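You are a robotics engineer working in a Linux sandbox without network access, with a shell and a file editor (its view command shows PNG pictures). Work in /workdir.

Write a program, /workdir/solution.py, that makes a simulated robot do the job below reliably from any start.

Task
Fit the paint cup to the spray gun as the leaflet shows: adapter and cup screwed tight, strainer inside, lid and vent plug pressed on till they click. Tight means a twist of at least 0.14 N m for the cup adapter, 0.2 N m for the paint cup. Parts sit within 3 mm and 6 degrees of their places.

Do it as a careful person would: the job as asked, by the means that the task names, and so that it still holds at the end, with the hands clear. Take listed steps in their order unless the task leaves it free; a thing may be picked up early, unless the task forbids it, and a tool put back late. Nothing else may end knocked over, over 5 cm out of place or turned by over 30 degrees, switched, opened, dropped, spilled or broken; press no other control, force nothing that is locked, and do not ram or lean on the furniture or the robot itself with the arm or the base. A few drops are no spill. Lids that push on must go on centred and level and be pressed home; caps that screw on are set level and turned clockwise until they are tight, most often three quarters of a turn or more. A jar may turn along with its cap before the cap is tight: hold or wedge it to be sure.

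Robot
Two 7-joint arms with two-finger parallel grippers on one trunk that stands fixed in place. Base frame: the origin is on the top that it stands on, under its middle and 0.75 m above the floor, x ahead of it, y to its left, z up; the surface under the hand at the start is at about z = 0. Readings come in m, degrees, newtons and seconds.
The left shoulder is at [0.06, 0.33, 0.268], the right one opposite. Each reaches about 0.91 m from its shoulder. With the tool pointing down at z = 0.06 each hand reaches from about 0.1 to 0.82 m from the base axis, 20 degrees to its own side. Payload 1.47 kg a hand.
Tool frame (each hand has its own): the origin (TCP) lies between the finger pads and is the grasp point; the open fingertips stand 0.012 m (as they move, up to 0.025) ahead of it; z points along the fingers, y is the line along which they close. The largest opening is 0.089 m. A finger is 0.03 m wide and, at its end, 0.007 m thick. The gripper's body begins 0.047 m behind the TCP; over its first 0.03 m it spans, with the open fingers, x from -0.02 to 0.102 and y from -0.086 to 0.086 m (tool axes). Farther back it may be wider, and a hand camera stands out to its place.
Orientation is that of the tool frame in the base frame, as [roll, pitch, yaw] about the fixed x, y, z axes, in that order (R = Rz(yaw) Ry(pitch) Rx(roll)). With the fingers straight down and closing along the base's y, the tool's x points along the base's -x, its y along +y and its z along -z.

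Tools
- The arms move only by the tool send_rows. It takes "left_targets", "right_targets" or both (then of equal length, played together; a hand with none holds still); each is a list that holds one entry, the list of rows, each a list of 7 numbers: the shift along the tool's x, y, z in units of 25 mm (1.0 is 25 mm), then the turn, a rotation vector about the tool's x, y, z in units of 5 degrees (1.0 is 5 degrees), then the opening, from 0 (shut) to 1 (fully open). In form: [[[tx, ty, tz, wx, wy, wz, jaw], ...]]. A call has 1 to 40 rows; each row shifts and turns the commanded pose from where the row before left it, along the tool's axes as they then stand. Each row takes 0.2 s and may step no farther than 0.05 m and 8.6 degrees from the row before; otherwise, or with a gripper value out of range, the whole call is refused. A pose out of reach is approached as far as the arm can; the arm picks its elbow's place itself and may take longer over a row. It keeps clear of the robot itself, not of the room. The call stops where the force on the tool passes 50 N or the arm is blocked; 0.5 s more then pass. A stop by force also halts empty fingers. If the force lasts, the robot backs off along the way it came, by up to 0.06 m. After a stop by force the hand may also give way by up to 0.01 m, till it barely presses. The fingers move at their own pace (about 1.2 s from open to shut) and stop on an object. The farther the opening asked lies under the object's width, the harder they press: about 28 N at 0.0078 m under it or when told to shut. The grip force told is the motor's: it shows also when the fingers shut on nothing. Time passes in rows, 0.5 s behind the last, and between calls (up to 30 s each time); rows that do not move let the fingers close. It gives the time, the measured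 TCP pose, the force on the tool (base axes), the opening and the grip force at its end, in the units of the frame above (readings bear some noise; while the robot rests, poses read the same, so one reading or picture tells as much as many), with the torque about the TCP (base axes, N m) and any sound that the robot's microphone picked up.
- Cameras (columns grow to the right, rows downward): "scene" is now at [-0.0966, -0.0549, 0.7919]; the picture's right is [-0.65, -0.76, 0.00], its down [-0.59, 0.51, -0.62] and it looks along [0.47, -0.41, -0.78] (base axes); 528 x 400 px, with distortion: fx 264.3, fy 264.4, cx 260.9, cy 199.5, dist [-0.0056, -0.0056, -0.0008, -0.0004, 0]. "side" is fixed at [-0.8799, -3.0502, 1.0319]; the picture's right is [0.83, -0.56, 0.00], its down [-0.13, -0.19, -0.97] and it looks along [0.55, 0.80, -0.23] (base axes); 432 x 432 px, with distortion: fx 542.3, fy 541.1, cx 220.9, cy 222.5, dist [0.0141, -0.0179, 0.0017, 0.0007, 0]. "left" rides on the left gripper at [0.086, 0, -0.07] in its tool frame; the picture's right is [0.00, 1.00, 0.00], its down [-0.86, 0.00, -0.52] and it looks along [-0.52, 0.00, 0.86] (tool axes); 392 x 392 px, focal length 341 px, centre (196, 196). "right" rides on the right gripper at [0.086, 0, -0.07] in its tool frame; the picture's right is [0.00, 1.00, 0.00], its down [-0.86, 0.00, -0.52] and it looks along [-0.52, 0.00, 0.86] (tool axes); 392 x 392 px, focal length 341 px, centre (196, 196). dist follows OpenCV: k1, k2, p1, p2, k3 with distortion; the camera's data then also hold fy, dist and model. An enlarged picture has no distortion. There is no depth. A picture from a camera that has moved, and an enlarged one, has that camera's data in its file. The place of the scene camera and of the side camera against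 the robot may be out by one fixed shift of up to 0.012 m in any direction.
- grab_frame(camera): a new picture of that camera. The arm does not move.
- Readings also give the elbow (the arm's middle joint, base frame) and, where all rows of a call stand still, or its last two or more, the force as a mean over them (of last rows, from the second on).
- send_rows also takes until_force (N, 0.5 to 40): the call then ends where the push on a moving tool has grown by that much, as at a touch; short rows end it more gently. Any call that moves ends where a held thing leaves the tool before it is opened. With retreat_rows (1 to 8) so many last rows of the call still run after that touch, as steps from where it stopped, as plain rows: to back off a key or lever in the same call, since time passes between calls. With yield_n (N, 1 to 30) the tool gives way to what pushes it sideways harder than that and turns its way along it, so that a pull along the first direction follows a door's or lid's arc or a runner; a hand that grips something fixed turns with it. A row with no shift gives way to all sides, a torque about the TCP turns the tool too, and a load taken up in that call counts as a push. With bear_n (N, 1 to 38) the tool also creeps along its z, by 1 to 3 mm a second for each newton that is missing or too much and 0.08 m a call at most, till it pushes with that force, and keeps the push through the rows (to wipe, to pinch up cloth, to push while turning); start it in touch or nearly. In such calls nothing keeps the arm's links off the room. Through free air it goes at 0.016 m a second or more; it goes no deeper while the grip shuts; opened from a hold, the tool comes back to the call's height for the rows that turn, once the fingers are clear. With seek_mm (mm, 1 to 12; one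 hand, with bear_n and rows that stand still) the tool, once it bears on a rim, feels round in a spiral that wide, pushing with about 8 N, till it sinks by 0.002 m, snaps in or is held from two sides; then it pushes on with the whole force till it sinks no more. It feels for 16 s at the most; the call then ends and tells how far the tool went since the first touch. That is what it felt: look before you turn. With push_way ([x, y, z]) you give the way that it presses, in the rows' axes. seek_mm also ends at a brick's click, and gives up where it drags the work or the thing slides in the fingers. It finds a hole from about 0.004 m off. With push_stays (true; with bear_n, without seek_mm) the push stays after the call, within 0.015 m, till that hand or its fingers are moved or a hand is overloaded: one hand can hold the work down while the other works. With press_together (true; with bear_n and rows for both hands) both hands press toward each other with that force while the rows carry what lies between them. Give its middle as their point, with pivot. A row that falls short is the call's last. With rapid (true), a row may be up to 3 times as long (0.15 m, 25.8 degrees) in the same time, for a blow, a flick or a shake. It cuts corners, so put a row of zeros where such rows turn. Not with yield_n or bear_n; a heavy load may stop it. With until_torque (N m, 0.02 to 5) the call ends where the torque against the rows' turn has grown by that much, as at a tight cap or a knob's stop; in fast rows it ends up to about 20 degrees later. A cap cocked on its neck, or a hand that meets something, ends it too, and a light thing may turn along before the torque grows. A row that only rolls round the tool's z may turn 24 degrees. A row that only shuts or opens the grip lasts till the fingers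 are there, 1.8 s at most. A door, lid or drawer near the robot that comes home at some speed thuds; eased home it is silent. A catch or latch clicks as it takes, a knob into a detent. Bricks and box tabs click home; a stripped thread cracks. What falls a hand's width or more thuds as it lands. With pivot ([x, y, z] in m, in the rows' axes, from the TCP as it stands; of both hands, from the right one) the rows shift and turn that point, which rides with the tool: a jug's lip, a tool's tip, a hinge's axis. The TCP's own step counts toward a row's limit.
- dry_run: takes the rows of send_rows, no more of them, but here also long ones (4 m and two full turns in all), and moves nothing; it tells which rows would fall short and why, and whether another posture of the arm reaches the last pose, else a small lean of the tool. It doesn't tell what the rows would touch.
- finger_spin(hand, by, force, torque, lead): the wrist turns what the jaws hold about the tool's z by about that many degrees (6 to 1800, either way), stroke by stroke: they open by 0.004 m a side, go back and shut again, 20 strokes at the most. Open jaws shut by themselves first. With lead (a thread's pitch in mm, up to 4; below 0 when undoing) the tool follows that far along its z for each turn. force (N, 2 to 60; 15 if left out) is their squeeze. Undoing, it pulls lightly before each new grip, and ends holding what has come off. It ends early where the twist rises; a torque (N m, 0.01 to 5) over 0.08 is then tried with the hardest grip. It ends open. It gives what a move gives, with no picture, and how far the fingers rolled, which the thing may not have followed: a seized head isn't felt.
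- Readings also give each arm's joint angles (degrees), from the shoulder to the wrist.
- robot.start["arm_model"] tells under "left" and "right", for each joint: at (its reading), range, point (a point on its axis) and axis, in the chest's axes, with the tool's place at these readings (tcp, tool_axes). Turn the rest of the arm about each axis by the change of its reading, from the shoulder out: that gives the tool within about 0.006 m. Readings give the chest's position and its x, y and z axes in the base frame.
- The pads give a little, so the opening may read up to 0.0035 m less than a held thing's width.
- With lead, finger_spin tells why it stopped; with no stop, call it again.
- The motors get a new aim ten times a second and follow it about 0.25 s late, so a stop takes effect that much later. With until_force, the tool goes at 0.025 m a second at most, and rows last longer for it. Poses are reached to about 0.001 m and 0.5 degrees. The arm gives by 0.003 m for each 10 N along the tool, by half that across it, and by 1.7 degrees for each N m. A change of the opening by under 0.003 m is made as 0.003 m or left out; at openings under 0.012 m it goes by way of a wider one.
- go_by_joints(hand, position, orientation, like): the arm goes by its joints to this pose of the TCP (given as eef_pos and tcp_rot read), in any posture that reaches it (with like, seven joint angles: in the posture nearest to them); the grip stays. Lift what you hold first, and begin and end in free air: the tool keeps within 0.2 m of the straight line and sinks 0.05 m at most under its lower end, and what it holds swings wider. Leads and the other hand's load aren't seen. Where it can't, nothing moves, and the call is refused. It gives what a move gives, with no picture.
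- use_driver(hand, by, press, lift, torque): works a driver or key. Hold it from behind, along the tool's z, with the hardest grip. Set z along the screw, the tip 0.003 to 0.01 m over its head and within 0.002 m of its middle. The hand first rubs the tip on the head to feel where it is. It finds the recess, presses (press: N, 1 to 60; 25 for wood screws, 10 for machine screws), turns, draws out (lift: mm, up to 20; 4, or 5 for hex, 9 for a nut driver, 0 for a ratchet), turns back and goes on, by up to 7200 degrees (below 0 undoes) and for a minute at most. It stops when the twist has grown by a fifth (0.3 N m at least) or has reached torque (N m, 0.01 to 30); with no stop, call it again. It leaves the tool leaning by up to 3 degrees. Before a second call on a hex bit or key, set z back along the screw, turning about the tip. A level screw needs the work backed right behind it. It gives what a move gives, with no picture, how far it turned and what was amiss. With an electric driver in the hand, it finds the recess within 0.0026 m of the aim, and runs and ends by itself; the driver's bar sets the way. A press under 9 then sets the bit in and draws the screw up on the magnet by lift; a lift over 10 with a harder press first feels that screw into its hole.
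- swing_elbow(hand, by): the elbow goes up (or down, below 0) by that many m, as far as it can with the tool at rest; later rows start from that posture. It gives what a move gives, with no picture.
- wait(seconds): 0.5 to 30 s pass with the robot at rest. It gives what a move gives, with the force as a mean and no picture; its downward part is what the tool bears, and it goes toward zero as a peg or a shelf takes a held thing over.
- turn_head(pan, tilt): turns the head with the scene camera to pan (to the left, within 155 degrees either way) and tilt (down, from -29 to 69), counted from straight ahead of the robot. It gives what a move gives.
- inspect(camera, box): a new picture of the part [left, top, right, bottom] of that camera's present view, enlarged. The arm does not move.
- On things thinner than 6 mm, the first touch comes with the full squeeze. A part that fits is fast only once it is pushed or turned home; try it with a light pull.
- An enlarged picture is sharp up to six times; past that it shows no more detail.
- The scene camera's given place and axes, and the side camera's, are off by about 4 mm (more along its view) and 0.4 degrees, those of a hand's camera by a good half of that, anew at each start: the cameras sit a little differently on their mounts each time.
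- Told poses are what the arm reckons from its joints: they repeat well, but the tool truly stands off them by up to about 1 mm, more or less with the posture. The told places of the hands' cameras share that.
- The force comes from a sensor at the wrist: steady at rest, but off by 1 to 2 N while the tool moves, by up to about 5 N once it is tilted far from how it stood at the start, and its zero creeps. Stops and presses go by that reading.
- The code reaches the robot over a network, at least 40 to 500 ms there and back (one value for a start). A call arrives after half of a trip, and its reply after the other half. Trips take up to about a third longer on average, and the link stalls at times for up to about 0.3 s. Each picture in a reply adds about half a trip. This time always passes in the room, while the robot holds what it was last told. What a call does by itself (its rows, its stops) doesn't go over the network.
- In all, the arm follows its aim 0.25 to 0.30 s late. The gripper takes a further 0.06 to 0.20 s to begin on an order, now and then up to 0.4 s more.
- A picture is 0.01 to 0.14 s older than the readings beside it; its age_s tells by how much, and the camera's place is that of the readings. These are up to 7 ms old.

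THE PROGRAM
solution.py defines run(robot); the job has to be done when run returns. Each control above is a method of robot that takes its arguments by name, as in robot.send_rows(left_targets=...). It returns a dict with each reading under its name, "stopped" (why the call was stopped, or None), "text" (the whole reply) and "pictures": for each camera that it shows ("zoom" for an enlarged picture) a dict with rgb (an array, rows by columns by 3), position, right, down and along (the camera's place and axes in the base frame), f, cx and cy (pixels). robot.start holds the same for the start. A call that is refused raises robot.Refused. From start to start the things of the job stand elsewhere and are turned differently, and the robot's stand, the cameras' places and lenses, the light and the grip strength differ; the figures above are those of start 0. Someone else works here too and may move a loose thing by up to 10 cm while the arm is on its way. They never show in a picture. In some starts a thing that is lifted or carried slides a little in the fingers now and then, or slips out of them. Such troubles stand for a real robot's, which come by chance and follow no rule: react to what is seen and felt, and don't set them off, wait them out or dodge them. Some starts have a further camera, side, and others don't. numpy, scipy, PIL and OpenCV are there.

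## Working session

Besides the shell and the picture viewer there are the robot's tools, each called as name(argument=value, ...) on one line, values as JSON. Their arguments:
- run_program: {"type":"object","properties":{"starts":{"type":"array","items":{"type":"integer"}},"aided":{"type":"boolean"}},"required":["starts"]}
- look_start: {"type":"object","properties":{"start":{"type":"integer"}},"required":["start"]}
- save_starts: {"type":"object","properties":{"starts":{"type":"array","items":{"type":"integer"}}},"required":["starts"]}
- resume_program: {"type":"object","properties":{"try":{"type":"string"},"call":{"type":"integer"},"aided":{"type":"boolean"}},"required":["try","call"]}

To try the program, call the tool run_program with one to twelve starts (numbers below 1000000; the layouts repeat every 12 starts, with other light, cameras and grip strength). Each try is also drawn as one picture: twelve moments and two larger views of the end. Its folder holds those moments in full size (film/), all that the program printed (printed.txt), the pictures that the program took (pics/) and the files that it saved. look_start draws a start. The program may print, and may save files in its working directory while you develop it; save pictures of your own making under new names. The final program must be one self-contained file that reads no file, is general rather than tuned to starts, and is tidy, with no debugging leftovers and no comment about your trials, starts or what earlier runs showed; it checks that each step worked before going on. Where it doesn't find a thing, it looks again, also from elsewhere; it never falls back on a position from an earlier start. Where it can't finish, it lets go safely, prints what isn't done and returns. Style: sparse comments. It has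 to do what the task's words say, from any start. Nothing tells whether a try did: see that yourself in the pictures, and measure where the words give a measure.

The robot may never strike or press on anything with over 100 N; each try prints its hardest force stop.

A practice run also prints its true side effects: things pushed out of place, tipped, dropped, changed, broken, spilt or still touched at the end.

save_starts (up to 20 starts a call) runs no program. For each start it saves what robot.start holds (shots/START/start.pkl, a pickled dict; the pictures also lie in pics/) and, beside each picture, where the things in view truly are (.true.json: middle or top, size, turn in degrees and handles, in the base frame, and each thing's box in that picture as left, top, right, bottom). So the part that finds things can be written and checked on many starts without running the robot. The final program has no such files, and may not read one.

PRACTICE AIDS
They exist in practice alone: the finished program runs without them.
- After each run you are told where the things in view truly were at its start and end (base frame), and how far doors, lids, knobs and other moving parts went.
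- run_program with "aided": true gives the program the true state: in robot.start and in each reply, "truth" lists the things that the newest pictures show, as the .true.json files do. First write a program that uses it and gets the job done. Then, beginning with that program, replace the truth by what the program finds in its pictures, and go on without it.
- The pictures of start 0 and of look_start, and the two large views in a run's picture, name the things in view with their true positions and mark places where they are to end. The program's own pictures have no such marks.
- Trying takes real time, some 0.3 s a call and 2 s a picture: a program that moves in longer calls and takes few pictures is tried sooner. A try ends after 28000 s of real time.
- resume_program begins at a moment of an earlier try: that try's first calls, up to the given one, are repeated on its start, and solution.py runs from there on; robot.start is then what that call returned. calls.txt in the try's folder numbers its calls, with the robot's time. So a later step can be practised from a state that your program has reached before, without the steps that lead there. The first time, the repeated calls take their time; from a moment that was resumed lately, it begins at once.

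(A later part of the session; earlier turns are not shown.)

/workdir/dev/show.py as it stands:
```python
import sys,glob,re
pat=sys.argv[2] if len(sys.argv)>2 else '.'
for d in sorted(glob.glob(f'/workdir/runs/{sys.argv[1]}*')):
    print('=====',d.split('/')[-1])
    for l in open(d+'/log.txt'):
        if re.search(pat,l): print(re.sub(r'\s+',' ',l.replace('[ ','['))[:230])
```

run_program(starts=[36,37,38,39,40,41,42,43,44,45,46,47])

```text
start 36: the program ran to its end; ended at 787 s after 439 calls; force stops 0; side effects: none; picture: runs/036_start36/film.png
truly, at the start (base frame, m): spray gun middle [0.27, -0.294, 0.098], turned -93.0 degrees; cup adapter middle [0.192, -0.206, 0.021], turned 1.0 degrees; paint cup middle [0.289, -0.428, 0.05], turned -93.0 degrees; cup lid middle [0.21, -0.429, 0.016], turned 168.0 degrees; desk calendar middle [0.565, 0.095, 0.064], turned 94.0 degrees; webcam middle [0.351, 0.108, 0.044], turned 90.0 degrees; spray gun leaflet middle [0.648, -0.25, 0.133], turned -90.0 degrees; computer mouse middle [0.465, 0.27, 0.019], turned 170.0 degrees
truly, at the end (base frame, m): spray gun middle [0.27, -0.293, 0.098], turned -93.0 degrees; paint strainer middle [0.271, -0.278, 0.199], turned -86.0 degrees; cup adapter middle [0.271, -0.278, 0.185], turned 88.0 degrees; paint cup middle [0.271, -0.278, 0.234], turned 82.0 degrees; cup lid middle [0.271, -0.278, 0.275], turned 102.0 degrees; vent plug middle [0.271, -0.278, 0.285], turned -93.0 degrees
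Looking again: the cup lid is not where it was.
The adapter, strainer, cup, lid and vent plug are fitted.

start 37: the program ran to its end; ended at 1310 s after 643 calls; force stops 0; side effects: none; picture: runs/036_start37/film.png
truly, at the start (base frame, m): spray gun middle [0.299, -0.278, 0.098], turned -93.0 degrees; cup adapter middle [0.262, -0.102, 0.013], turned 51.0 degrees; paint cup middle [0.318, -0.413, 0.05], turned -93.0 degrees; cup lid middle [0.188, -0.433, 0.013], turned 64.0 degrees; webcam middle [0.351, 0.108, 0.044], turned 90.0 degrees; desk calendar middle [0.565, 0.095, 0.064], turned 94.0 degrees; purple tape roll middle [0.511, -0.432, 0.023], turned 90.0 degrees; spray gun leaflet middle [0.649, -0.262, 0.133], turned -90.0 degrees; spray gun board middle [0.269, -0.287, 0.015], turned -93.0 degrees; portable hard drive middle [0.29, 0.24, 0.011], turned 98.0 degrees; computer mouse middle [0.465, 0.27, 0.019], turned 170.0 degrees
truly, at the end (base frame, m): spray gun middle [0.299, -0.276, 0.098], turned -93.0 degrees; paint strainer middle [0.299, -0.261, 0.199], turned 90.0 degrees; cup adapter middle [0.3, -0.261, 0.185], turned 20.0 degrees; paint cup middle [0.3, -0.261, 0.234], turned 122.0 degrees; cup lid middle [0.3, -0.261, 0.275], turned 127.0 degrees; vent plug middle [0.3, -0.261, 0.285], turned 102.0 degrees
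Looking again: the cup adapter does not go in.
Looking again: the cup adapter does not go in.
The adapter, strainer, cup, lid and vent plug are fitted.

start 38: the program ran to its end; ended at 1095 s after 742 calls; force stops 0; side effects: gun vent on the floor; picture: runs/036_start38/film.png
truly, at the start (base frame, m): spray gun middle [0.308, -0.3, 0.098], turned -89.0 degrees; cup adapter middle [0.285, -0.195, 0.021], turned 10.0 degrees; paint cup middle [0.336, -0.432, 0.05], turned -89.0 degrees; cup lid middle [0.197, -0.406, 0.016], turned 116.0 degrees; purple tape roll middle [0.511, -0.432, 0.023], turned 90.0 degrees; webcam middle [0.351, 0.108, 0.044], turned 90.0 degrees; spray gun leaflet middle [0.648, -0.25, 0.133], turned -90.0 degrees; spray gun board middle [0.278, -0.31, 0.015], turned -89.0 degrees; desk calendar middle [0.565, 0.095, 0.064], turned 94.0 degrees; portable hard drive middle [0.29, 0.24, 0.011], turned 98.0 degrees
truly, at the end (base frame, m): spray gun middle [0.308, -0.299, 0.098], turned -89.0 degrees; cup adapter middle [0.308, -0.284, 0.185], turned 107.0 degrees; paint cup middle [0.308, -0.284, 0.234], turned -136.0 degrees; cup lid middle [0.308, -0.284, 0.275], turned 86.0 degrees
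truly, parts that move: computer monitor power button slides from 0 (shut) to 4 (open) mm: -0 at the start, -0 to -0 on the way, -0 at the end
Looking again: the vent plug slipped out of the hand.
Looking again: the vent plug is not to be found.
Looking again: the vent plug is not to be found.
Looking again: the vent plug is not to be found.
Looking again: the vent plug is not to be found.
Stopped, as the vent plug is not to be found. Not fitted: vent plug.

start 39: the program ran to its end; ended at 771 s after 420 calls; force stops 0; side effects: none; picture: runs/036_start39/film.png
truly, at the start (base frame, m): spray gun middle [0.349, -0.299, 0.098], turned -177.0 degrees; paint strainer middle [0.218, -0.215, 0.025], turned 3.0 degrees; cup adapter middle [0.345, -0.211, 0.021], turned -64.0 degrees; paint cup middle [0.325, -0.419, 0.05], turned -94.0 degrees; cup lid middle [0.18, -0.379, 0.015], turned -32.0 degrees; vent plug middle [0.293, -0.179, 0.016], turned 96.0 degrees; desk calendar middle [0.565, 0.095, 0.064], turned 94.0 degrees; webcam middle [0.351, 0.108, 0.044], turned 90.0 degrees; purple tape roll middle [0.511, -0.432, 0.023], turned 90.0 degrees; spray gun leaflet middle [0.648, -0.25, 0.133], turned -90.0 degrees; computer monitor power button middle [0.491, 0.303, 0.084], slid to -0.0 (shut 0.0, open 0.004); spray gun board middle [0.279, -0.293, 0.015], turned -94.0 degrees; computer mouse middle [0.465, 0.27, 0.019], turned 170.0 degrees; portable hard drive middle [0.29, 0.24, 0.011], turned 98.0 degrees
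truly, at the end (base frame, m): spray gun middle [0.35, -0.298, 0.098], turned -177.0 degrees; cup adapter middle [0.365, -0.297, 0.185], turned -30.0 degrees; paint cup middle [0.365, -0.297, 0.234], turned 51.0 degrees; cup lid middle [0.365, -0.297, 0.275], turned -85.0 degrees; vent plug middle [0.365, -0.297, 0.285], turned -79.0 degrees
truly, parts that move: computer monitor power button slides from 0 (shut) to 4 (open) mm: -0 at the start, -0 to -0 on the way, -0 at the end
Looking again: the cup adapter slipped out of the hand.
The adapter, strainer, cup, lid and vent plug are fitted.

start 40: the program ran to its end; ended at 849 s after 450 calls; force stops 0; side effects: none; picture: runs/036_start40/film.png
truly, at the start (base frame, m): spray gun middle [0.331, -0.289, 0.098], turned -98.0 degrees; paint strainer middle [0.223, -0.234, 0.025], turned 41.0 degrees; cup adapter middle [0.283, -0.171, 0.021], turned 147.0 degrees; paint cup middle [0.283, -0.433, 0.036], turned -92.0 degrees; cup lid middle [0.181, -0.376, 0.016], turned -34.0 degrees; vent plug middle [0.196, -0.312, 0.016], turned -48.0 degrees; webcam middle [0.351, 0.108, 0.044], turned 90.0 degrees; desk calendar middle [0.565, 0.095, 0.064], turned 94.0 degrees; spray gun leaflet middle [0.648, -0.25, 0.133], turned -90.0 degrees
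truly, at the end (base frame, m): spray gun middle [0.33, -0.289, 0.098], turned -100.0 degrees; cup adapter middle [0.333, -0.274, 0.185], turned 103.0 degrees; paint cup middle [0.333, -0.274, 0.234], turned 92.0 degrees; cup lid middle [0.333, -0.274, 0.275], turned -129.0 degrees; vent plug middle [0.333, -0.274, 0.285], turned 64.0 degrees
Looking again: the paint cup is not where it was.
The adapter, strainer, cup, lid and vent plug are fitted.

start 41: the program ran to its end; ended at 757 s after 401 calls; force stops 0; side effects: none; picture: runs/036_start41/film.png
truly, at the start (base frame, m): spray gun middle [0.33, -0.271, 0.098], turned 106.0 degrees; cup adapter middle [0.242, -0.086, 0.012], turned 109.0 degrees; paint cup middle [0.303, -0.577, 0.028], turned 92.0 degrees; cup lid middle [0.163, -0.427, 0.013], turned 19.0 degrees; desk calendar middle [0.565, 0.095, 0.064], turned 94.0 degrees; webcam middle [0.351, 0.108, 0.044], turned 90.0 degrees; spray gun leaflet middle [0.648, -0.25, 0.133], turned -90.0 degrees; computer monitor power button middle [0.491, 0.303, 0.084], slid to -0.0 (shut 0.0, open 0.004); computer mouse middle [0.465, 0.27, 0.019], turned 170.0 degrees; portable hard drive middle [0.29, 0.24, 0.011], turned 98.0 degrees
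truly, at the end (base frame, m): spray gun middle [0.331, -0.269, 0.098], turned 106.0 degrees; cup adapter middle [0.335, -0.284, 0.185], turned 38.0 degrees; paint cup middle [0.335, -0.284, 0.234], turned 29.0 degrees; cup lid middle [0.335, -0.284, 0.275], turned 51.0 degrees; vent plug middle [0.335, -0.284, 0.285], turned 123.0 degrees
truly, parts that move: computer monitor power button slides from 0 (shut) to 4 (open) mm: -0 at the start, -0 to -0 on the way, -0 at the end
The adapter, strainer, cup, lid and vent plug are fitted.

start 42: the program ran to its end; ended at 692 s after 355 calls; force stops 0; side effects: none; picture: runs/036_start42/film.png
truly, at the start (base frame, m): spray gun middle [0.326, -0.292, 0.098], turned 150.0 degrees; paint strainer middle [0.249, -0.163, 0.025], turned -134.0 degrees; cup adapter middle [0.3, -0.183, 0.027], turned -86.0 degrees; paint cup middle [0.34, -0.574, 0.028], turned 95.0 degrees; cup lid middle [0.183, -0.409, 0.016], turned -149.0 degrees; vent plug middle [0.194, -0.268, 0.02], turned -86.0 degrees; webcam middle [0.351, 0.108, 0.044], turned 90.0 degrees; desk calendar middle [0.565, 0.095, 0.064], turned 94.0 degrees; spray gun leaflet middle [0.648, -0.25, 0.133], turned -90.0 degrees; portable hard drive middle [0.29, 0.24, 0.011], turned 98.0 degrees; computer monitor power button middle [0.491, 0.303, 0.084], slid to -0.0 (shut 0.0, open 0.004); computer mouse middle [0.465, 0.27, 0.019], turned 170.0 degrees; spray gun board middle [0.263, -0.313, 0.015], turned -86.0 degrees
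truly, at the end (base frame, m): spray gun middle [0.329, -0.291, 0.098], turned 149.0 degrees; cup adapter middle [0.342, -0.299, 0.185], turned -122.0 degrees; paint cup middle [0.342, -0.299, 0.234], turned 167.0 degrees; cup lid middle [0.342, -0.299, 0.275], turned -113.0 degrees; vent plug middle [0.342, -0.299, 0.285], turned -136.0 degrees
truly, parts that move: computer monitor power button slides from 0 (shut) to 4 (open) mm: -0 at the start, -0 to -0 on the way, -0 at the end
The adapter, strainer, cup, lid and vent plug are fitted.

start 43: the program ran to its end; ended at 840 s after 416 calls; force stops 0; side effects: none; picture: runs/036_start43/film.png
truly, at the start (base frame, m): spray gun middle [0.312, -0.261, 0.098], turned 52.0 degrees; cup adapter middle [0.188, -0.27, 0.021], turned -6.0 degrees; paint cup middle [0.328, -0.397, 0.05], turned -81.0 degrees; cup lid middle [0.21, -0.416, 0.016], turned 91.0 degrees; vent plug middle [0.213, -0.099, 0.007], turned -63.0 degrees; webcam middle [0.351, 0.108, 0.044], turned 90.0 degrees; purple tape roll middle [0.511, -0.432, 0.023], turned 90.0 degrees; desk calendar middle [0.565, 0.095, 0.064], turned 94.0 degrees; spray gun leaflet middle [0.648, -0.25, 0.133], turned -90.0 degrees; spray gun board middle [0.253, -0.285, 0.015], turned -81.0 degrees; portable hard drive middle [0.29, 0.24, 0.011], turned 98.0 degrees; computer monitor power button middle [0.491, 0.303, 0.084], slid to -0.0 (shut 0.0, open 0.004); computer mouse middle [0.465, 0.27, 0.019], turned 170.0 degrees
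truly, at the end (base frame, m): spray gun middle [0.312, -0.261, 0.098], turned 51.0 degrees; cup adapter middle [0.303, -0.272, 0.185], turned -126.0 degrees; paint cup middle [0.303, -0.272, 0.234], turned 4.0 degrees; cup lid middle [0.303, -0.272, 0.275], turned -89.0 degrees; vent plug middle [0.303, -0.272, 0.285], turned -34.0 degrees
truly, parts that move: computer monitor power button slides from 0 (shut) to 4 (open) mm: -0 at the start, -0 to -0 on the way, -0 at the end
The adapter, strainer, cup, lid and vent plug are fitted.

start 44: the program ran to its end; ended at 893 s after 453 calls; force stops 0; side effects: none; picture: runs/036_start44/film.png
truly, at the start (base frame, m): spray gun middle [0.2, -0.011, 0.098], turned -92.0 degrees; paint strainer middle [0.18, 0.097, 0.025], turned -1.0 degrees; cup adapter middle [0.296, 0.127, 0.013], turned -11.0 degrees; paint cup middle [0.184, -0.246, 0.028], turned -94.0 degrees; cup lid middle [0.114, -0.17, 0.016], turned 93.0 degrees; vent plug middle [0.124, -0.032, 0.016], turned -118.0 degrees; purple tape roll middle [0.461, -0.182, 0.023], turned 90.0 degrees; spray gun leaflet middle [0.598, 0.0, 0.133], turned -90.0 degrees; spray gun board middle [0.17, -0.02, 0.015], turned -92.0 degrees; webcam middle [0.301, 0.358, 0.044], turned 90.0 degrees; desk calendar middle [0.515, 0.345, 0.064], turned 94.0 degrees
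truly, at the end (base frame, m): spray gun middle [0.201, -0.011, 0.098], turned -92.0 degrees; paint strainer middle [0.202, 0.004, 0.199], turned -155.0 degrees; cup adapter middle [0.201, 0.004, 0.185], turned -148.0 degrees; paint cup middle [0.201, 0.004, 0.234], turned -90.0 degrees; cup lid middle [0.201, 0.004, 0.275], turned 73.0 degrees; vent plug middle [0.201, 0.004, 0.285], turned -49.0 degrees
truly, parts that move: computer monitor power button slides from 0 (shut) to 4 (open) mm: -0 at the start, -0 to -0 on the way, -0 at the end
The adapter, strainer, cup, lid and vent plug are fitted.

start 45: the program ran to its end; ended at 1021 s after 529 calls; force stops 0; side effects: none; picture: runs/036_start45/film.png
truly, at the start (base frame, m): spray gun middle [0.275, -0.286, 0.098], turned -97.0 degrees; paint strainer middle [0.172, -0.34, 0.025], turned 16.0 degrees; cup adapter middle [0.187, -0.302, 0.021], turned -103.0 degrees; paint cup middle [0.285, -0.421, 0.05], turned -97.0 degrees; cup lid middle [0.187, -0.427, 0.016], turned -110.0 degrees; vent plug middle [0.202, -0.211, 0.016], turned 41.0 degrees; webcam middle [0.351, 0.108, 0.044], turned 90.0 degrees; desk calendar middle [0.565, 0.095, 0.064], turned 94.0 degrees
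truly, at the end (base frame, m): spray gun middle [0.275, -0.285, 0.098], turned -97.0 degrees; paint strainer middle [0.277, -0.271, 0.199], turned 34.0 degrees; cup adapter middle [0.277, -0.27, 0.185], turned 57.0 degrees; paint cup middle [0.277, -0.27, 0.234], turned 134.0 degrees; cup lid middle [0.277, -0.27, 0.275], turned -84.0 degrees; vent plug middle [0.277, -0.27, 0.285], turned 106.0 degrees
truly, parts that move: computer monitor power button slides from 0 (shut) to 4 (open) mm: -0 at the start, -0 to -0 on the way, -0 at the end
Looking again: the cup adapter is not where it was.
The adapter, strainer, cup, lid and vent plug are fitted.

start 46: the program ran to its end; ended at 1423 s after 755 calls; force stops 0; side effects: none; picture: runs/036_start46/film.png
truly, at the start (base frame, m): spray gun middle [0.18, -0.06, 0.098], turned -90.0 degrees; paint strainer middle [0.082, 0.106, 0.006], turned -12.0 degrees; cup adapter middle [0.037, -0.139, 0.017], turned -164.0 degrees; paint cup middle [0.225, -0.307, 0.028], turned -96.0 degrees; cup lid middle [0.087, -0.23, 0.014], turned 149.0 degrees; vent plug middle [0.101, -0.032, 0.016], turned -78.0 degrees; spray gun leaflet middle [0.548, -0.05, 0.133], turned -90.0 degrees; purple tape roll middle [0.411, -0.232, 0.023], turned 90.0 degrees; desk calendar middle [0.465, 0.295, 0.064], turned 94.0 degrees
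truly, at the end (base frame, m): spray gun middle [0.179, -0.06, 0.098], turned -89.0 degrees; paint strainer middle [0.178, -0.045, 0.199], turned -32.0 degrees; cup adapter middle [0.179, -0.045, 0.185], turned 49.0 degrees; paint cup middle [0.179, -0.045, 0.234], turned 155.0 degrees; cup lid middle [0.179, -0.045, 0.275], turned 89.0 degrees; vent plug middle [0.179, -0.045, 0.285], turned -71.0 degrees
truly, parts that move: computer monitor power button slides from 0 (shut) to 4 (open) mm: -0 at the start, -0 to -0 on the way, -0 at the end
Looking again: the cup adapter is not where it was.
Looking again: the paint strainer slipped out of the hand.
Looking again: the cup lid does not go in.
The adapter, strainer, cup, lid and vent plug are fitted.

start 47: the program ran to its end; ended at 839 s after 484 calls; force stops 0; side effects: none; picture: runs/036_start47/film.png
truly, at the start (base frame, m): spray gun middle [0.291, -0.228, 0.098], turned -147.0 degrees; paint strainer middle [0.198, -0.131, 0.025], turned -47.0 degrees; cup adapter middle [0.163, -0.175, 0.021], turned 113.0 degrees; paint cup middle [0.367, -0.497, 0.028], turned -69.0 degrees; cup lid middle [0.212, -0.411, 0.016], turned -96.0 degrees; vent plug middle [0.177, -0.351, 0.016], turned -164.0 degrees; webcam middle [0.351, 0.108, 0.044], turned 90.0 degrees; desk calendar middle [0.565, 0.095, 0.064], turned 94.0 degrees; spray gun leaflet middle [0.648, -0.25, 0.133], turned -90.0 degrees; spray gun board middle [0.225, -0.275, 0.015], turned -85.0 degrees; computer monitor power button middle [0.491, 0.303, 0.084], slid to -0.0 (shut 0.0, open 0.004); portable hard drive middle [0.29, 0.24, 0.011], turned 98.0 degrees
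truly, at the end (base frame, m): spray gun middle [0.291, -0.228, 0.098], turned -148.0 degrees; paint strainer middle [0.304, -0.22, 0.199], turned -31.0 degrees; cup adapter middle [0.304, -0.221, 0.185], turned 86.0 degrees; paint cup middle [0.304, -0.221, 0.234], turned 81.0 degrees; cup lid middle [0.304, -0.221, 0.275], turned 99.0 degrees; vent plug middle [0.304, -0.221, 0.285], turned -78.0 degrees
truly, parts that move: computer monitor power button slides from 0 (shut) to 4 (open) mm: -0 at the start, -0 to -0 on the way, -0 at the end
The adapter, strainer, cup, lid and vent plug are fitted.
```

```bash
cd /workdir; python dev/show.py 036_start37 "." | cut -c1-230 | sed -n 1,140p | grep -v "colour\|board\|gun (" | head -120
```

```text
===== 036_start37
[1 3s] joint miss [-9.34 0.25 9.2 -0.49 0.19 0.43 -0.32] 
[19 22s] calibrated right [-1.15 -0.67 0.53] 
[40 56s] fit 1 id_pter share 0.68 [0.73 0.62] [249.29 -91.82 10.42] z[0.77 -0.63 -0. ] moved [0.39 -0.08 0.09] [-0.05 -0.2 -0. ] 
[50 80s] fit 2 id_iner share 0.81 [0.82 0.8 ] [224.6 -258.96 8.46] z[0.01 0. 1. ] moved [0.21 -0.49 1.38] [-0.26 0.38 0. ] 
[59 107s] fit 3 id_cup share 0.77 [0.75 0.79] [317.58 -412.41 8.65] z[0. -0. 1.] moved [0.79 -0.41 0.57] [0.09 0.09 -0. ] 
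[66 136s] fit 4 id_lid share 0.78 [0.81 0.76] [188.63 -431.94 5.7 ] z[-0.1 -0.16 0.98] moved [-0.03 -0.01 -0.18] [0.04 0.06 0. ] 
[82 167s] fit 5 id_plug share 0.87 [0.88 0.87] [225.14 -294.35 15.59] z[-0.73 -0.68 0. ] moved [0.66 0.81 0.2 ] [-0.03 0.05 12.92] 
[82 167s] saved s82.pkl 
[82 168s] grasp 2.86 right (np.int64(75), np.int64(180)) hold [-9.85 0. 22.54] gape 32 pick 0.45 [261.16 -101.55 31.44] z[-0.2 0.16 -0.97] [24. -16. 16. 158. 28. 44. 57.] 0.7s 
[93 185s] fit 6 <genexpr> share 0.67 [0.67] [249.16 -91.58 12.25] z[0.78 -0.62 -0.02] moved [-0. 0.41 -0.34] [0.83 1.03 0.76] 
[93 185s] fit 7 <genexpr> share 0.49 [0.49] [273.32 -110.85 12.15] z[-0.78 0.62 -0.02] moved [-0.82 1.11 -0.47] [-0.89 -1.11 0.66] 
[101 201s] fit 8 held share 0.68 [0.68] [255.42 -95.28 72.13] z[0.78 -0.63 -0.04] moved [-0.75 0.17 -0.19] [0.21 -1.2 0.14] 
[101 201s] == done pick cup adapter 
[108 222s] fit 9 held share 0.63 [0.63] [299.46 -263.25 232.76] z[-0.02 0.02 1. ] moved [0.46 -0.12 -0.25] [0.13 1.36 0.08] 
[108 222s] vantage [-0. -0. 35.] 
[111 228s] fit 10 sight_stack share 0.73 [0.73] [299.68 -263.48 176.02] z[0. -0. 1.] moved [0.74 -0.49 0.02] [0.03 0.03 -0. ] 
[112 233s] fit 11 held share 0.62 [0.62] [299.45 -263.17 230.92] z[-0.02 0.03 1. ] moved [0.12 -0.01 -0.23] [0.06 0.65 0.04] 
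[118 245s] fit 12 held share 0.63 [0.63] [299.63 -263.08 183.28] z[0. -0. 1.] moved [-0.08 -0.03 -0.21] [0.11 -0.3 0.07] 
[122 256s] touch {} load [1.69 -3.22 5.47] F [1.2 -1. -0.6] M [-0.32 -0.26 -0.04] 
[126 265s] touch {} load [0.55 0.12 -2.79] F [0.3 -1.3 -1.6] M [-0.3 -0.17 -0.07] 
[132 278s] fit 13 held share 0.64 [0.64] [300.58 -263.09 182.96] z[-0.02 0.03 1. ] moved [-0.25 -0.28 -0.13] [-0.08 1.57 -0.05] 
[136 287s] touch {} load [1.92 -2.46 5.42] F [0.9 -0.7 -2. ] M [-0.28 -0.21 -0.03] 
[138 292s] touch {} load [0.02 0.43 -2.75] F [1.1 -1.2 -1.3] M [-0.26 -0.19 -0.01] 
[144 304s] fit 14 held share 0.64 [0.64] [299.72 -263.56 183.06] z[-0.02 0.02 1. ] moved [-0.19 -0.06 -0.15] [0.02 1.65 0.01] 
[148 315s] touch {} load [1.35 -3.15 4.01] F [3.6 1.5 -4.6] M [-0.22 -0.22 0.03] 
[151 322s] touch {} load [0.12 -0.81 -0.79] F [-1.9 -0.4 -2.5] M [-0.25 -0.18 -0.05] 
[155 330s] fit 15 held share 0.63 [0.63] [299.45 -263.13 183.35] z[0. -0. 1.] moved [-0.13 0.02 -0.12] [0.02 0.05 0.01] 
[159 340s] touch {} load [2.05 -3.3 5.48] F [1.6 -0.7 -0.5] M [-0.26 -0.22 -0.03] 
[163 348s] touch {} load [-0.11 -1.16 -2.59] F [0.3 -1.1 -1.7] M [-0.32 -0.22 -0.02] 
[166 355s] insert TROUBLE the cup adapter does not go in 
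[178 379s] saved s178.pkl 
[183 391s] fit 16 held share 0.68 [0.68] [297.9 -262.94 232.87] z[-0.01 0.03 1. ] moved [-0.09 0.29 -0.1 ] [0.05 1.59 0.03] 
[183 391s] vantage [-0. 0. 35.] 
[186 396s] fit 17 sight_stack share 0.69 [0.69] [299.11 -262.08 176.02] z[0. -0. 1.] moved [1.2 -0.05 0.02] [0.01 0.02 -0. ] 
[187 398s] fit 18 held share 0.66 [0.66] [298.07 -263.01 230.99] z[-0.01 0.03 1. ] moved [0.05 0.04 -0.1 ] [-0.05 0.23 -0.02] 
[193 411s] fit 19 held share 0.66 [0.66] [300.01 -261.7 183. ] z[0. 0.01 1. ] moved [0.03 0.02 -0.09] [-0.02 -0.03 -0.01] 
[197 421s] touch {} load [1.2 -4.04 5.54] F [2. 0.6 -0.1] M [-0.31 -0.15 -0.05] 
[201 430s] touch {} load [0.67 -0.16 -2.32] F [0.5 -0.8 -1.6] M [-0.36 -0.1 -0.08] 
[207 441s] fit 20 held share 0.68 [0.68] [299.76 -262.61 183.66] z[-0.01 0.03 1. ] moved [-0.35 0.05 -0.06] [0.03 1.7 0.02] 
[211 450s] touch {} load [0.82 -3.07 4.6 ] F [6.6 -0.6 -2.7] M [-0.3 -0.2 -0.01] 
[215 459s] touch {} load [0.04 -0.63 -2.43] F [0.7 -0.4 -1.6] M [-0.24 -0.08 -0.11] 
[220 469s] fit 21 held share 0.66 [0.66] [299.13 -262.26 182.69] z[-0.01 0.03 1. ] moved [-0.25 -0.12 -0.1 ] [-0.02 1.42 -0.01] 
[222 476s] touch {} load [1.73 -4.13 5.52] F [0.5 -0.5 -1.3] M [-0.24 -0.07 -0.09] 
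[224 482s] touch {} load [-0.2 -1.01 -2.43] F [0.8 -0.6 -1. ] M [-0.28 -0.06 -0.15] 
[230 492s] fit 22 held share 0.66 [0.66] [299.58 -261.88 182.84] z[-0.01 0.02 1. ] moved [-0.14 -0. -0.05] [0.02 1.19 0.01] 
[233 500s] touch {} load [0.72 -4. 5.42] F [0.6 -0.2 -0.3] M [-0.25 -0.08 -0.09] 
[236 506s] touch {} load [-0.55 -0.04 -2.6 ] F [0.1 -0.2 -1.4] M [-0.28 -0.08 -0.04] 
[239 513s] insert TROUBLE the cup adapter does not go in 
[242 523s] joint miss [-7.37 0.29 7.45 -0.21 -1.35 0.32 1.02] 
[244 531s] touch {} load [-193.55 88.84 -169.81] F [0.1 -0.6 -0.2] M [0.08 0.03 0.01] 
[247 535s] == done lay 
[262 554s] joint miss [6.02 0.15 -5.7 -0.18 -0.23 0.07 0.16] 
[268 560s] fit 23 <genexpr> share 0.05 [0.05 0.06] [299.87 -258.14 169.48] z[0.06 0. 1. ] moved [2.89 2.11 1.05] [-0.23 3.47 -0. ] 
[268 561s] fit 24 <genexpr> share 0.04 [0.04 0.03] [298.08 -261.14 172.17] z[0.01 -0.05 1. ] moved [0.27 -1.82 -0.85] [3.07 0.54 0. ] 
[268 561s] fit 25 <genexpr> share 0.05 [0.06 0.03] [300.56 -262.63 175.07] z[-0.02 0.05 1. ] moved [2.2 -1.57 -0.96] [-3.07 -1.4 -0. ] 
[268 561s] fit 26 <genexpr> share 0.09 [0.06 0.11] [300.61 -258.75 201.02] z[0.11 0.09 -0.99] moved [4.42 2.94 1.18] [5.33 -6.3 -0. ] 
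[268 561s] fit 27 <genexpr> share 0.09 [0.07 0.1 ] [296.74 -261.87 208.92] z[0.05 0.06 -1. ] moved [-0.5 -0.78 0.57] [3.18 -2.58 0. ] 
[275 573s] fit 28 id_pter share 0.61 [0.58 0.65] [402.86 -70.98 10.53] z[0.47 -0.88 -0.04] moved [0.79 0.17 -0.39] [-0.7 1.48 -0.01] 
[275 573s] saved s275.pkl 
[275 574s] grasp 2.95 left (np.int64(90), np.int64(180)) hold [-24.4 0. 18.39] gape 39 pick 0.35 [414.22 -92.57 30.62] z[0. -0. -1.] [64. 26. -15. 108. 9. 48. -18.] 0.8s 
[297 594s] calibrated left [-1.12 1.4 -2.4 ] 
[306 603s] fit 29 <genexpr> share 0.57 [0.57] [403.69 -72.02 12.71] z[0.44 -0.9 -0.02] moved [0.42 -1.25 0.18] [0.96 0.48 -1.63] 
[306 604s] fit 30 <genexpr> share 0.45 [0.45] [417.15 -99.81 11.94] z[-0.43 0.9 0.02] moved [-0.11 -0.27 0.03] [0.97 0.48 -2. ] 
[315 616s] fit 31 held share 0.73 [0.73] [403.91 -72.66 72.77] z[0.44 -0.89 -0.05] moved [1.07 0.18 -0.14] [0.04 -1.6 0.04] 
[315 616s] == done pick cup adapter 
[321 632s] fit 32 held share 0.68 [0.68] [297.93 -260.19 233.78] z[-0.01 0. 1. ] moved [0.17 -0.51 -0.03] [0.03 0.36 0.03] 
[321 632s] vantage [0. 0. -0.] 
[324 638s] fit 33 sight_stack share 0.70 [0.7] [298.51 -261.45 176.01] z[0. 0. 1.] moved [0.54 -1.26 0.01] [-0.03 0.03 0. ] 
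[325 640s] fit 34 held share 0.64 [0.64] [297.61 -259.54 196.39] z[-0. -0. 1.] moved [-0.05 -0.01 0.06] [0.06 -0.18 0.06] 
[331 651s] fit 35 held share 0.69 [0.69] [298.9 -261.96 183.26] z[0.01 0. 1. ] moved [-0.2 -0.04 -0.05] [-0.01 -0.15 -0.02] 
[335 659s] touch {} load [3.62 -1.7 0.93] F [0.5 -0.4 1.2] M [0.03 0.09 -0.02] 
[339 667s] touch {} load [0.33 -0.22 -2.52] F [0.6 0.1 0.9] M [-0.03 0.13 -0.01] 
[342 671s] == done insert 
[348 679s] fit 36 check_on_gun share 0.69 [0.69] [298.43 -262.13 173.15] z[0. 0.03 1. ] moved [-0.02 -0.18 0.14] [-1.78 0.21 -0. ] 
[352 765s] finger_spin stopped: the twist at the wrist rose to the torque asked for 
[352 765s] spin 1224.0 rolled 1081.0 strokes 8 [298.6 -261.9 205.4] [0.01 0.03 -0.03] 
[357 770s] fit 37 check_on_gun share 0.72 [0.72] [298.3 -260.99 168.69] z[0.01 -0.01 1. ] moved [-0.08 0.41 0.29] [0.8 0.4 -0. ] 
[357 770s] == done fasten cup adapter 
[357 770s] saved s357.pkl 
[357 776s] grasp 2.32 left (np.int64(0), np.int64(110)) hold [-0. 0. 47.39] gape 25 pick 0.49 [224.72 -258.88 54.47] z[0. 0. -1.] [67. 24. 9. 107. -5. 50. 8.] 5.1s 
[365 792s] fit 38 <genexpr> share 0.75 [0.75] [224.25 -259.12 8.24] z[-0. -0.01 1. ] moved [-0.53 -0.35 1.16] [0.37 -0.23 0. ] 
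[365 792s] fit 39 <genexpr> share 0.17 [0.17] [225.4 -260.61 61.01] z[-0. -0. -1.] moved [0.64 -1.76 -0.07] [-0.1 0.13 -0. ] 
[373 806s] fit 40 held share 0.83 [0.83] [203.35 -200.98 58.3 ] z[-0.01 -0. 1. ] moved [-0.39 0.07 -0.02] [-0.07 0.29 0.06] 
[373 806s] == done pick paint strainer 
[379 820s] fit 41 held share 0.80 [0.8] [298.29 -261.04 251.94] z[0. 0. 1.] moved [-0.26 -0.54 0.04] [0.12 0.24 -0.1 ] 
[379 820s] vantage [-0. 0. 15.] 
[382 825s] fit 42 sight_stack share 0.66 [0.66] [298.39 -261.32 176.2 ] z[-0. 0. 1.] moved [-0.03 -0.11 0.2 ] [-0.01 -0.04 -0. ] 
[383 827s] fit 43 held share 0.80 [0.8] [298.56 -261.05 236.31] z[0. 0. 1.] moved [-0. -0.03 0.04] [0.08 0.03 -0.07] 
[389 835s] fit 44 held share 0.82 [0.82] [298.67 -261.51 208.34] z[0. 0.01 1. ] moved [0.05 0.02 0.04] [0.01 0.42 -0.01] 
[393 844s] touch {} load [0.19 0.05 5.75] F [0. 0.2 0.9] M [0.02 0.03 -0.01] 
[396 848s] == done insert 
[400 853s] fit 45 check_on_gun share 0.79 [0.79] [297.86 -262.06 182.02] z[0.02 -0. 1. ] moved [-0.16 -0.78 0.02] [0.12 1.21 0. ] 
[403 861s] touch {} tip [0.41 -0.21 39.64] F [0. 0.1 1. ] M [0.03 0.03 -0.01] 
[408 868s] fit 46 check_on_gun share 0.81 [0.81] [297.67 -261.85 182. ] z[0.02 -0. 1. ] moved [-0.25 0.22 -0. ] [0.09 0.98 0. ] 
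[408 868s] == done fasten paint strainer 
[408 868s] saved s408.pkl 
[408 868s] grasp 1.35 right (np.int64(0), np.int64(150)) hold [-0. 0. 60.11] gape 70 pick 0.49 [317.67 -412.5 68.76] z[-0. 0. -1.] [31. -48. -50. 161. -41. 61. 44.] 0.2s 
[412 874s] joint miss [-11.31 0.15 13.41 -0.54 -2.33 0.02 1.06] 
[425 890s] fit 47 <genexpr> share 0.73 [0.73] [317.13 -413.03 8.13] z[0.01 -0. 1. ] moved [-0.29 -0.6 -0.52] [-0.02 0.21 0. ] 
[425 890s] fit 48 <genexpr> share 0.62 [0.62] [316.88 -412.56 122.05] z[0.01 -0.01 -1. ] moved [-0.25 -0.53 -0.59] [-0.76 -0.86 -0. ] 
[433 904s] fit 49 held share 0.87 [0.87] [317.31 -412.84 68.21] z[0. -0. 1.] moved [0.45 0.13 0.01] [-0.01 0.04 0.01] 
[433 904s] == done pick paint cup 
[439 919s] fit 50 held share 0.71 [0.71] [298.59 -261.6 267.42] z[0. -0. 1.] moved [-0.17 -0.06 0.15] [-0.04 -0.11 0.03] 
[439 919s] vantage [20. -0.01 -0. ] 
[442 924s] fit 51 sight_stack share 0.58 [0.58] [298.49 -261.33 175.95] z[-0. -0. 1.] moved [0.51 0.47 -0.05] [0.25 -0.09 -0. ] 
[443 927s] fit 52 held share 0.71 [0.71] [318.23 -261.85 234.87] z[-0. -0. 1.] moved [0.01 0.01 0.06] [-0.02 0.02 0.02] 
[447 934s] fit 53 held share 0.74 [0.74] [298.45 -261.61 221.94] z[-0. -0. 1.] moved [0.24 0.09 -0.05] [0.03 0.19 -0.03] 
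[449 941s] touch {} load [-0.43 -0.01 20.64] F [-0.2 0.5 0.5] M [-0.03 -0.03 0.02] 
[452 945s] == done insert 
[457 953s] fit 54 check_on_gun share 0.74 [0.74] [298.82 -260.95 196.81] z[0. -0. 1.] moved [0.51 0.51 -0.19] [0.07 0.17 -0. ] 
[461 1030s] spin 1320.0000000000002 rolled 1050.0 strokes 7 [299.3 -260.4 269.4] [0.04 -0.03 0.01] 
[462 1052s] finger_spin stopped: the twist at the wrist rose to the torque asked for 
[462 1052s] spin 270.0000000000002 rolled 10.0 strokes 2 [299.4 -260.7 269.7] [0. -0.02 0.01] 
[467 1056s] fit 55 check_on_gun share 0.74 [0.74] [298.68 -260.51 192.22] z[0. -0. 1.] moved [-0.16 0.43 0.22] [0.09 0.15 0. ] 
[467 1056s] == done fasten paint cup 
[467 1056s] saved s467.pkl 
[467 1061s] grasp 3.37 right (np.int64(45), np.int64(0)) hold [-15.27 0. 18.27] gape 75 pick 0.56 [185.07 -437.59 28.89] z[0.44 0.7 -0.56] [ -4. -38. -93. 158. -4. 69. -134.] 5.0s 
[475 1072s] fit 56 <genexpr> share 0.92 [0.92] [188.14 -432.39 6.36] z[-0.11 -0.16 0.98] moved [-0.53 -0.46 0.32] [0.09 -0.26 -0.21] 
[475 1072s] fit 57 <genexpr> share 0.53 [0.53] [186.9 -434.3 17.56] z[0.11 0.17 -0.98] moved [-0.5 -0.42 0.25] [0.42 -0.33 -0.07] 
```

```bash
cd /workdir && python dev/show.py 036_start38 "TROUBLE|== done|grasp|stopped|held|saved" | cut -c1-230 | sed -n '/fasten cup lid/,$p' | head -20; cat dev/t52.py
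```

```text
[291 642s] == done fasten cup lid 
[291 642s] saved s291.pkl 
[291 644s] grasp 7.36 right (np.int64(90), np.int64(170)) hold [-24.2 0. 22.48] gape 22 pick 2.64 [212.99 -321.57 37.56] z[-0.15 0.08 -0.98] [ 72. 55. -111. 161. -131. -69. -146.] 1.2s 
[291 651s] grasp 5.17 right (np.int64(150), np.int64(180)) hold [-20.5 0. 7.22] gape 22 pick 1.37 [219.04 -301.9 36.78] z[-0.41 -0.76 -0.5 ] [-78. -34. 122. 127. 4. 91. 149.] 3.3s 
[320 680s] fit 44 held share 0.86 [0.86] [216.68 -328.98 78.04] z[-0.47 -0.88 -0. ] moved [-0.65 0.06 0.02] [0.05 0.07 0.05] 
[320 680s] == done pick vent plug 
[323 687s] go_by_joints stopped: stopped (right hand): the held thing left the tool; the commanded pose is now the measured one 
[324 688s] follow TROUBLE the vent plug slipped out of the hand 
[324 688s] bring TROUBLE the vent plug slipped out of the hand 
[324 688s] insert TROUBLE the vent plug slipped out of the hand 
[346 715s] face TROUBLE no place to look from 
[378 752s] face TROUBLE no place to look from 
[393 768s] face TROUBLE no place to look from 
[393 768s] face TROUBLE no place to look from 
[408 781s] face TROUBLE no place to look from 
[408 781s] locate TROUBLE the vent plug is not to be found 
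[408 781s] take_stock TROUBLE the vent plug is not to be found 
[428 802s] face TROUBLE no place to look from 
[450 827s] face TROUBLE no place to look from 
[462 839s] face TROUBLE no place to look from 
import glob,re,sys,numpy as np
for f in sorted(glob.glob(f'/workdir/runs/{sys.argv[1]}/full.txt')):
    calls=open(f).read().split('--- ')[1:]
    log=open(f.replace('full','log')).read()
    for i,c in enumerate(calls):
        if 'left the tool' not in c: continue
        side='left' if re.search("left_targets|'hand': 'left'",c[:200]) else 'right'
        def pos(c):
            m=re.search(side+r'_eef_pos: (\[.*?\])',c); return m and (np.array(eval(m[1]))*1000).round()
        def tm(c):
            m=re.search(r'time: ([\d.]+)',c); return m and float(m[1])
        n=int(c.split()[0]); picks=[int(m[1]) for m in re.finditer(r'\[(\d+) .*(done pick|grasp \d)',log) if int(m[1])<=n]
        prev=[x for x in calls[:i] if pos(x) is not None]
        shut=[x for x in prev if re.search(side+r"_targets': \(1, array\(\[0., 0., 0., 0., 0., 0.\]\), 0.0\)",x[:200])][-1]
        after=re.search(r'colour 0.[5-9].*centre \[(.*?)\] tilt (\S+)',log[log.index(f'[{n} '):]) if f'[{n} ' in log else None
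        print(f.split('/')[3],n,c.split()[1],side,'grip at',pos(shut),'+%.1fs'%(tm(c)-tm(shut)),'calls',n-int(shut.split()[0]),'from',pos(prev[-1]),'to',pos(c),'| found',after and after.groups())
```

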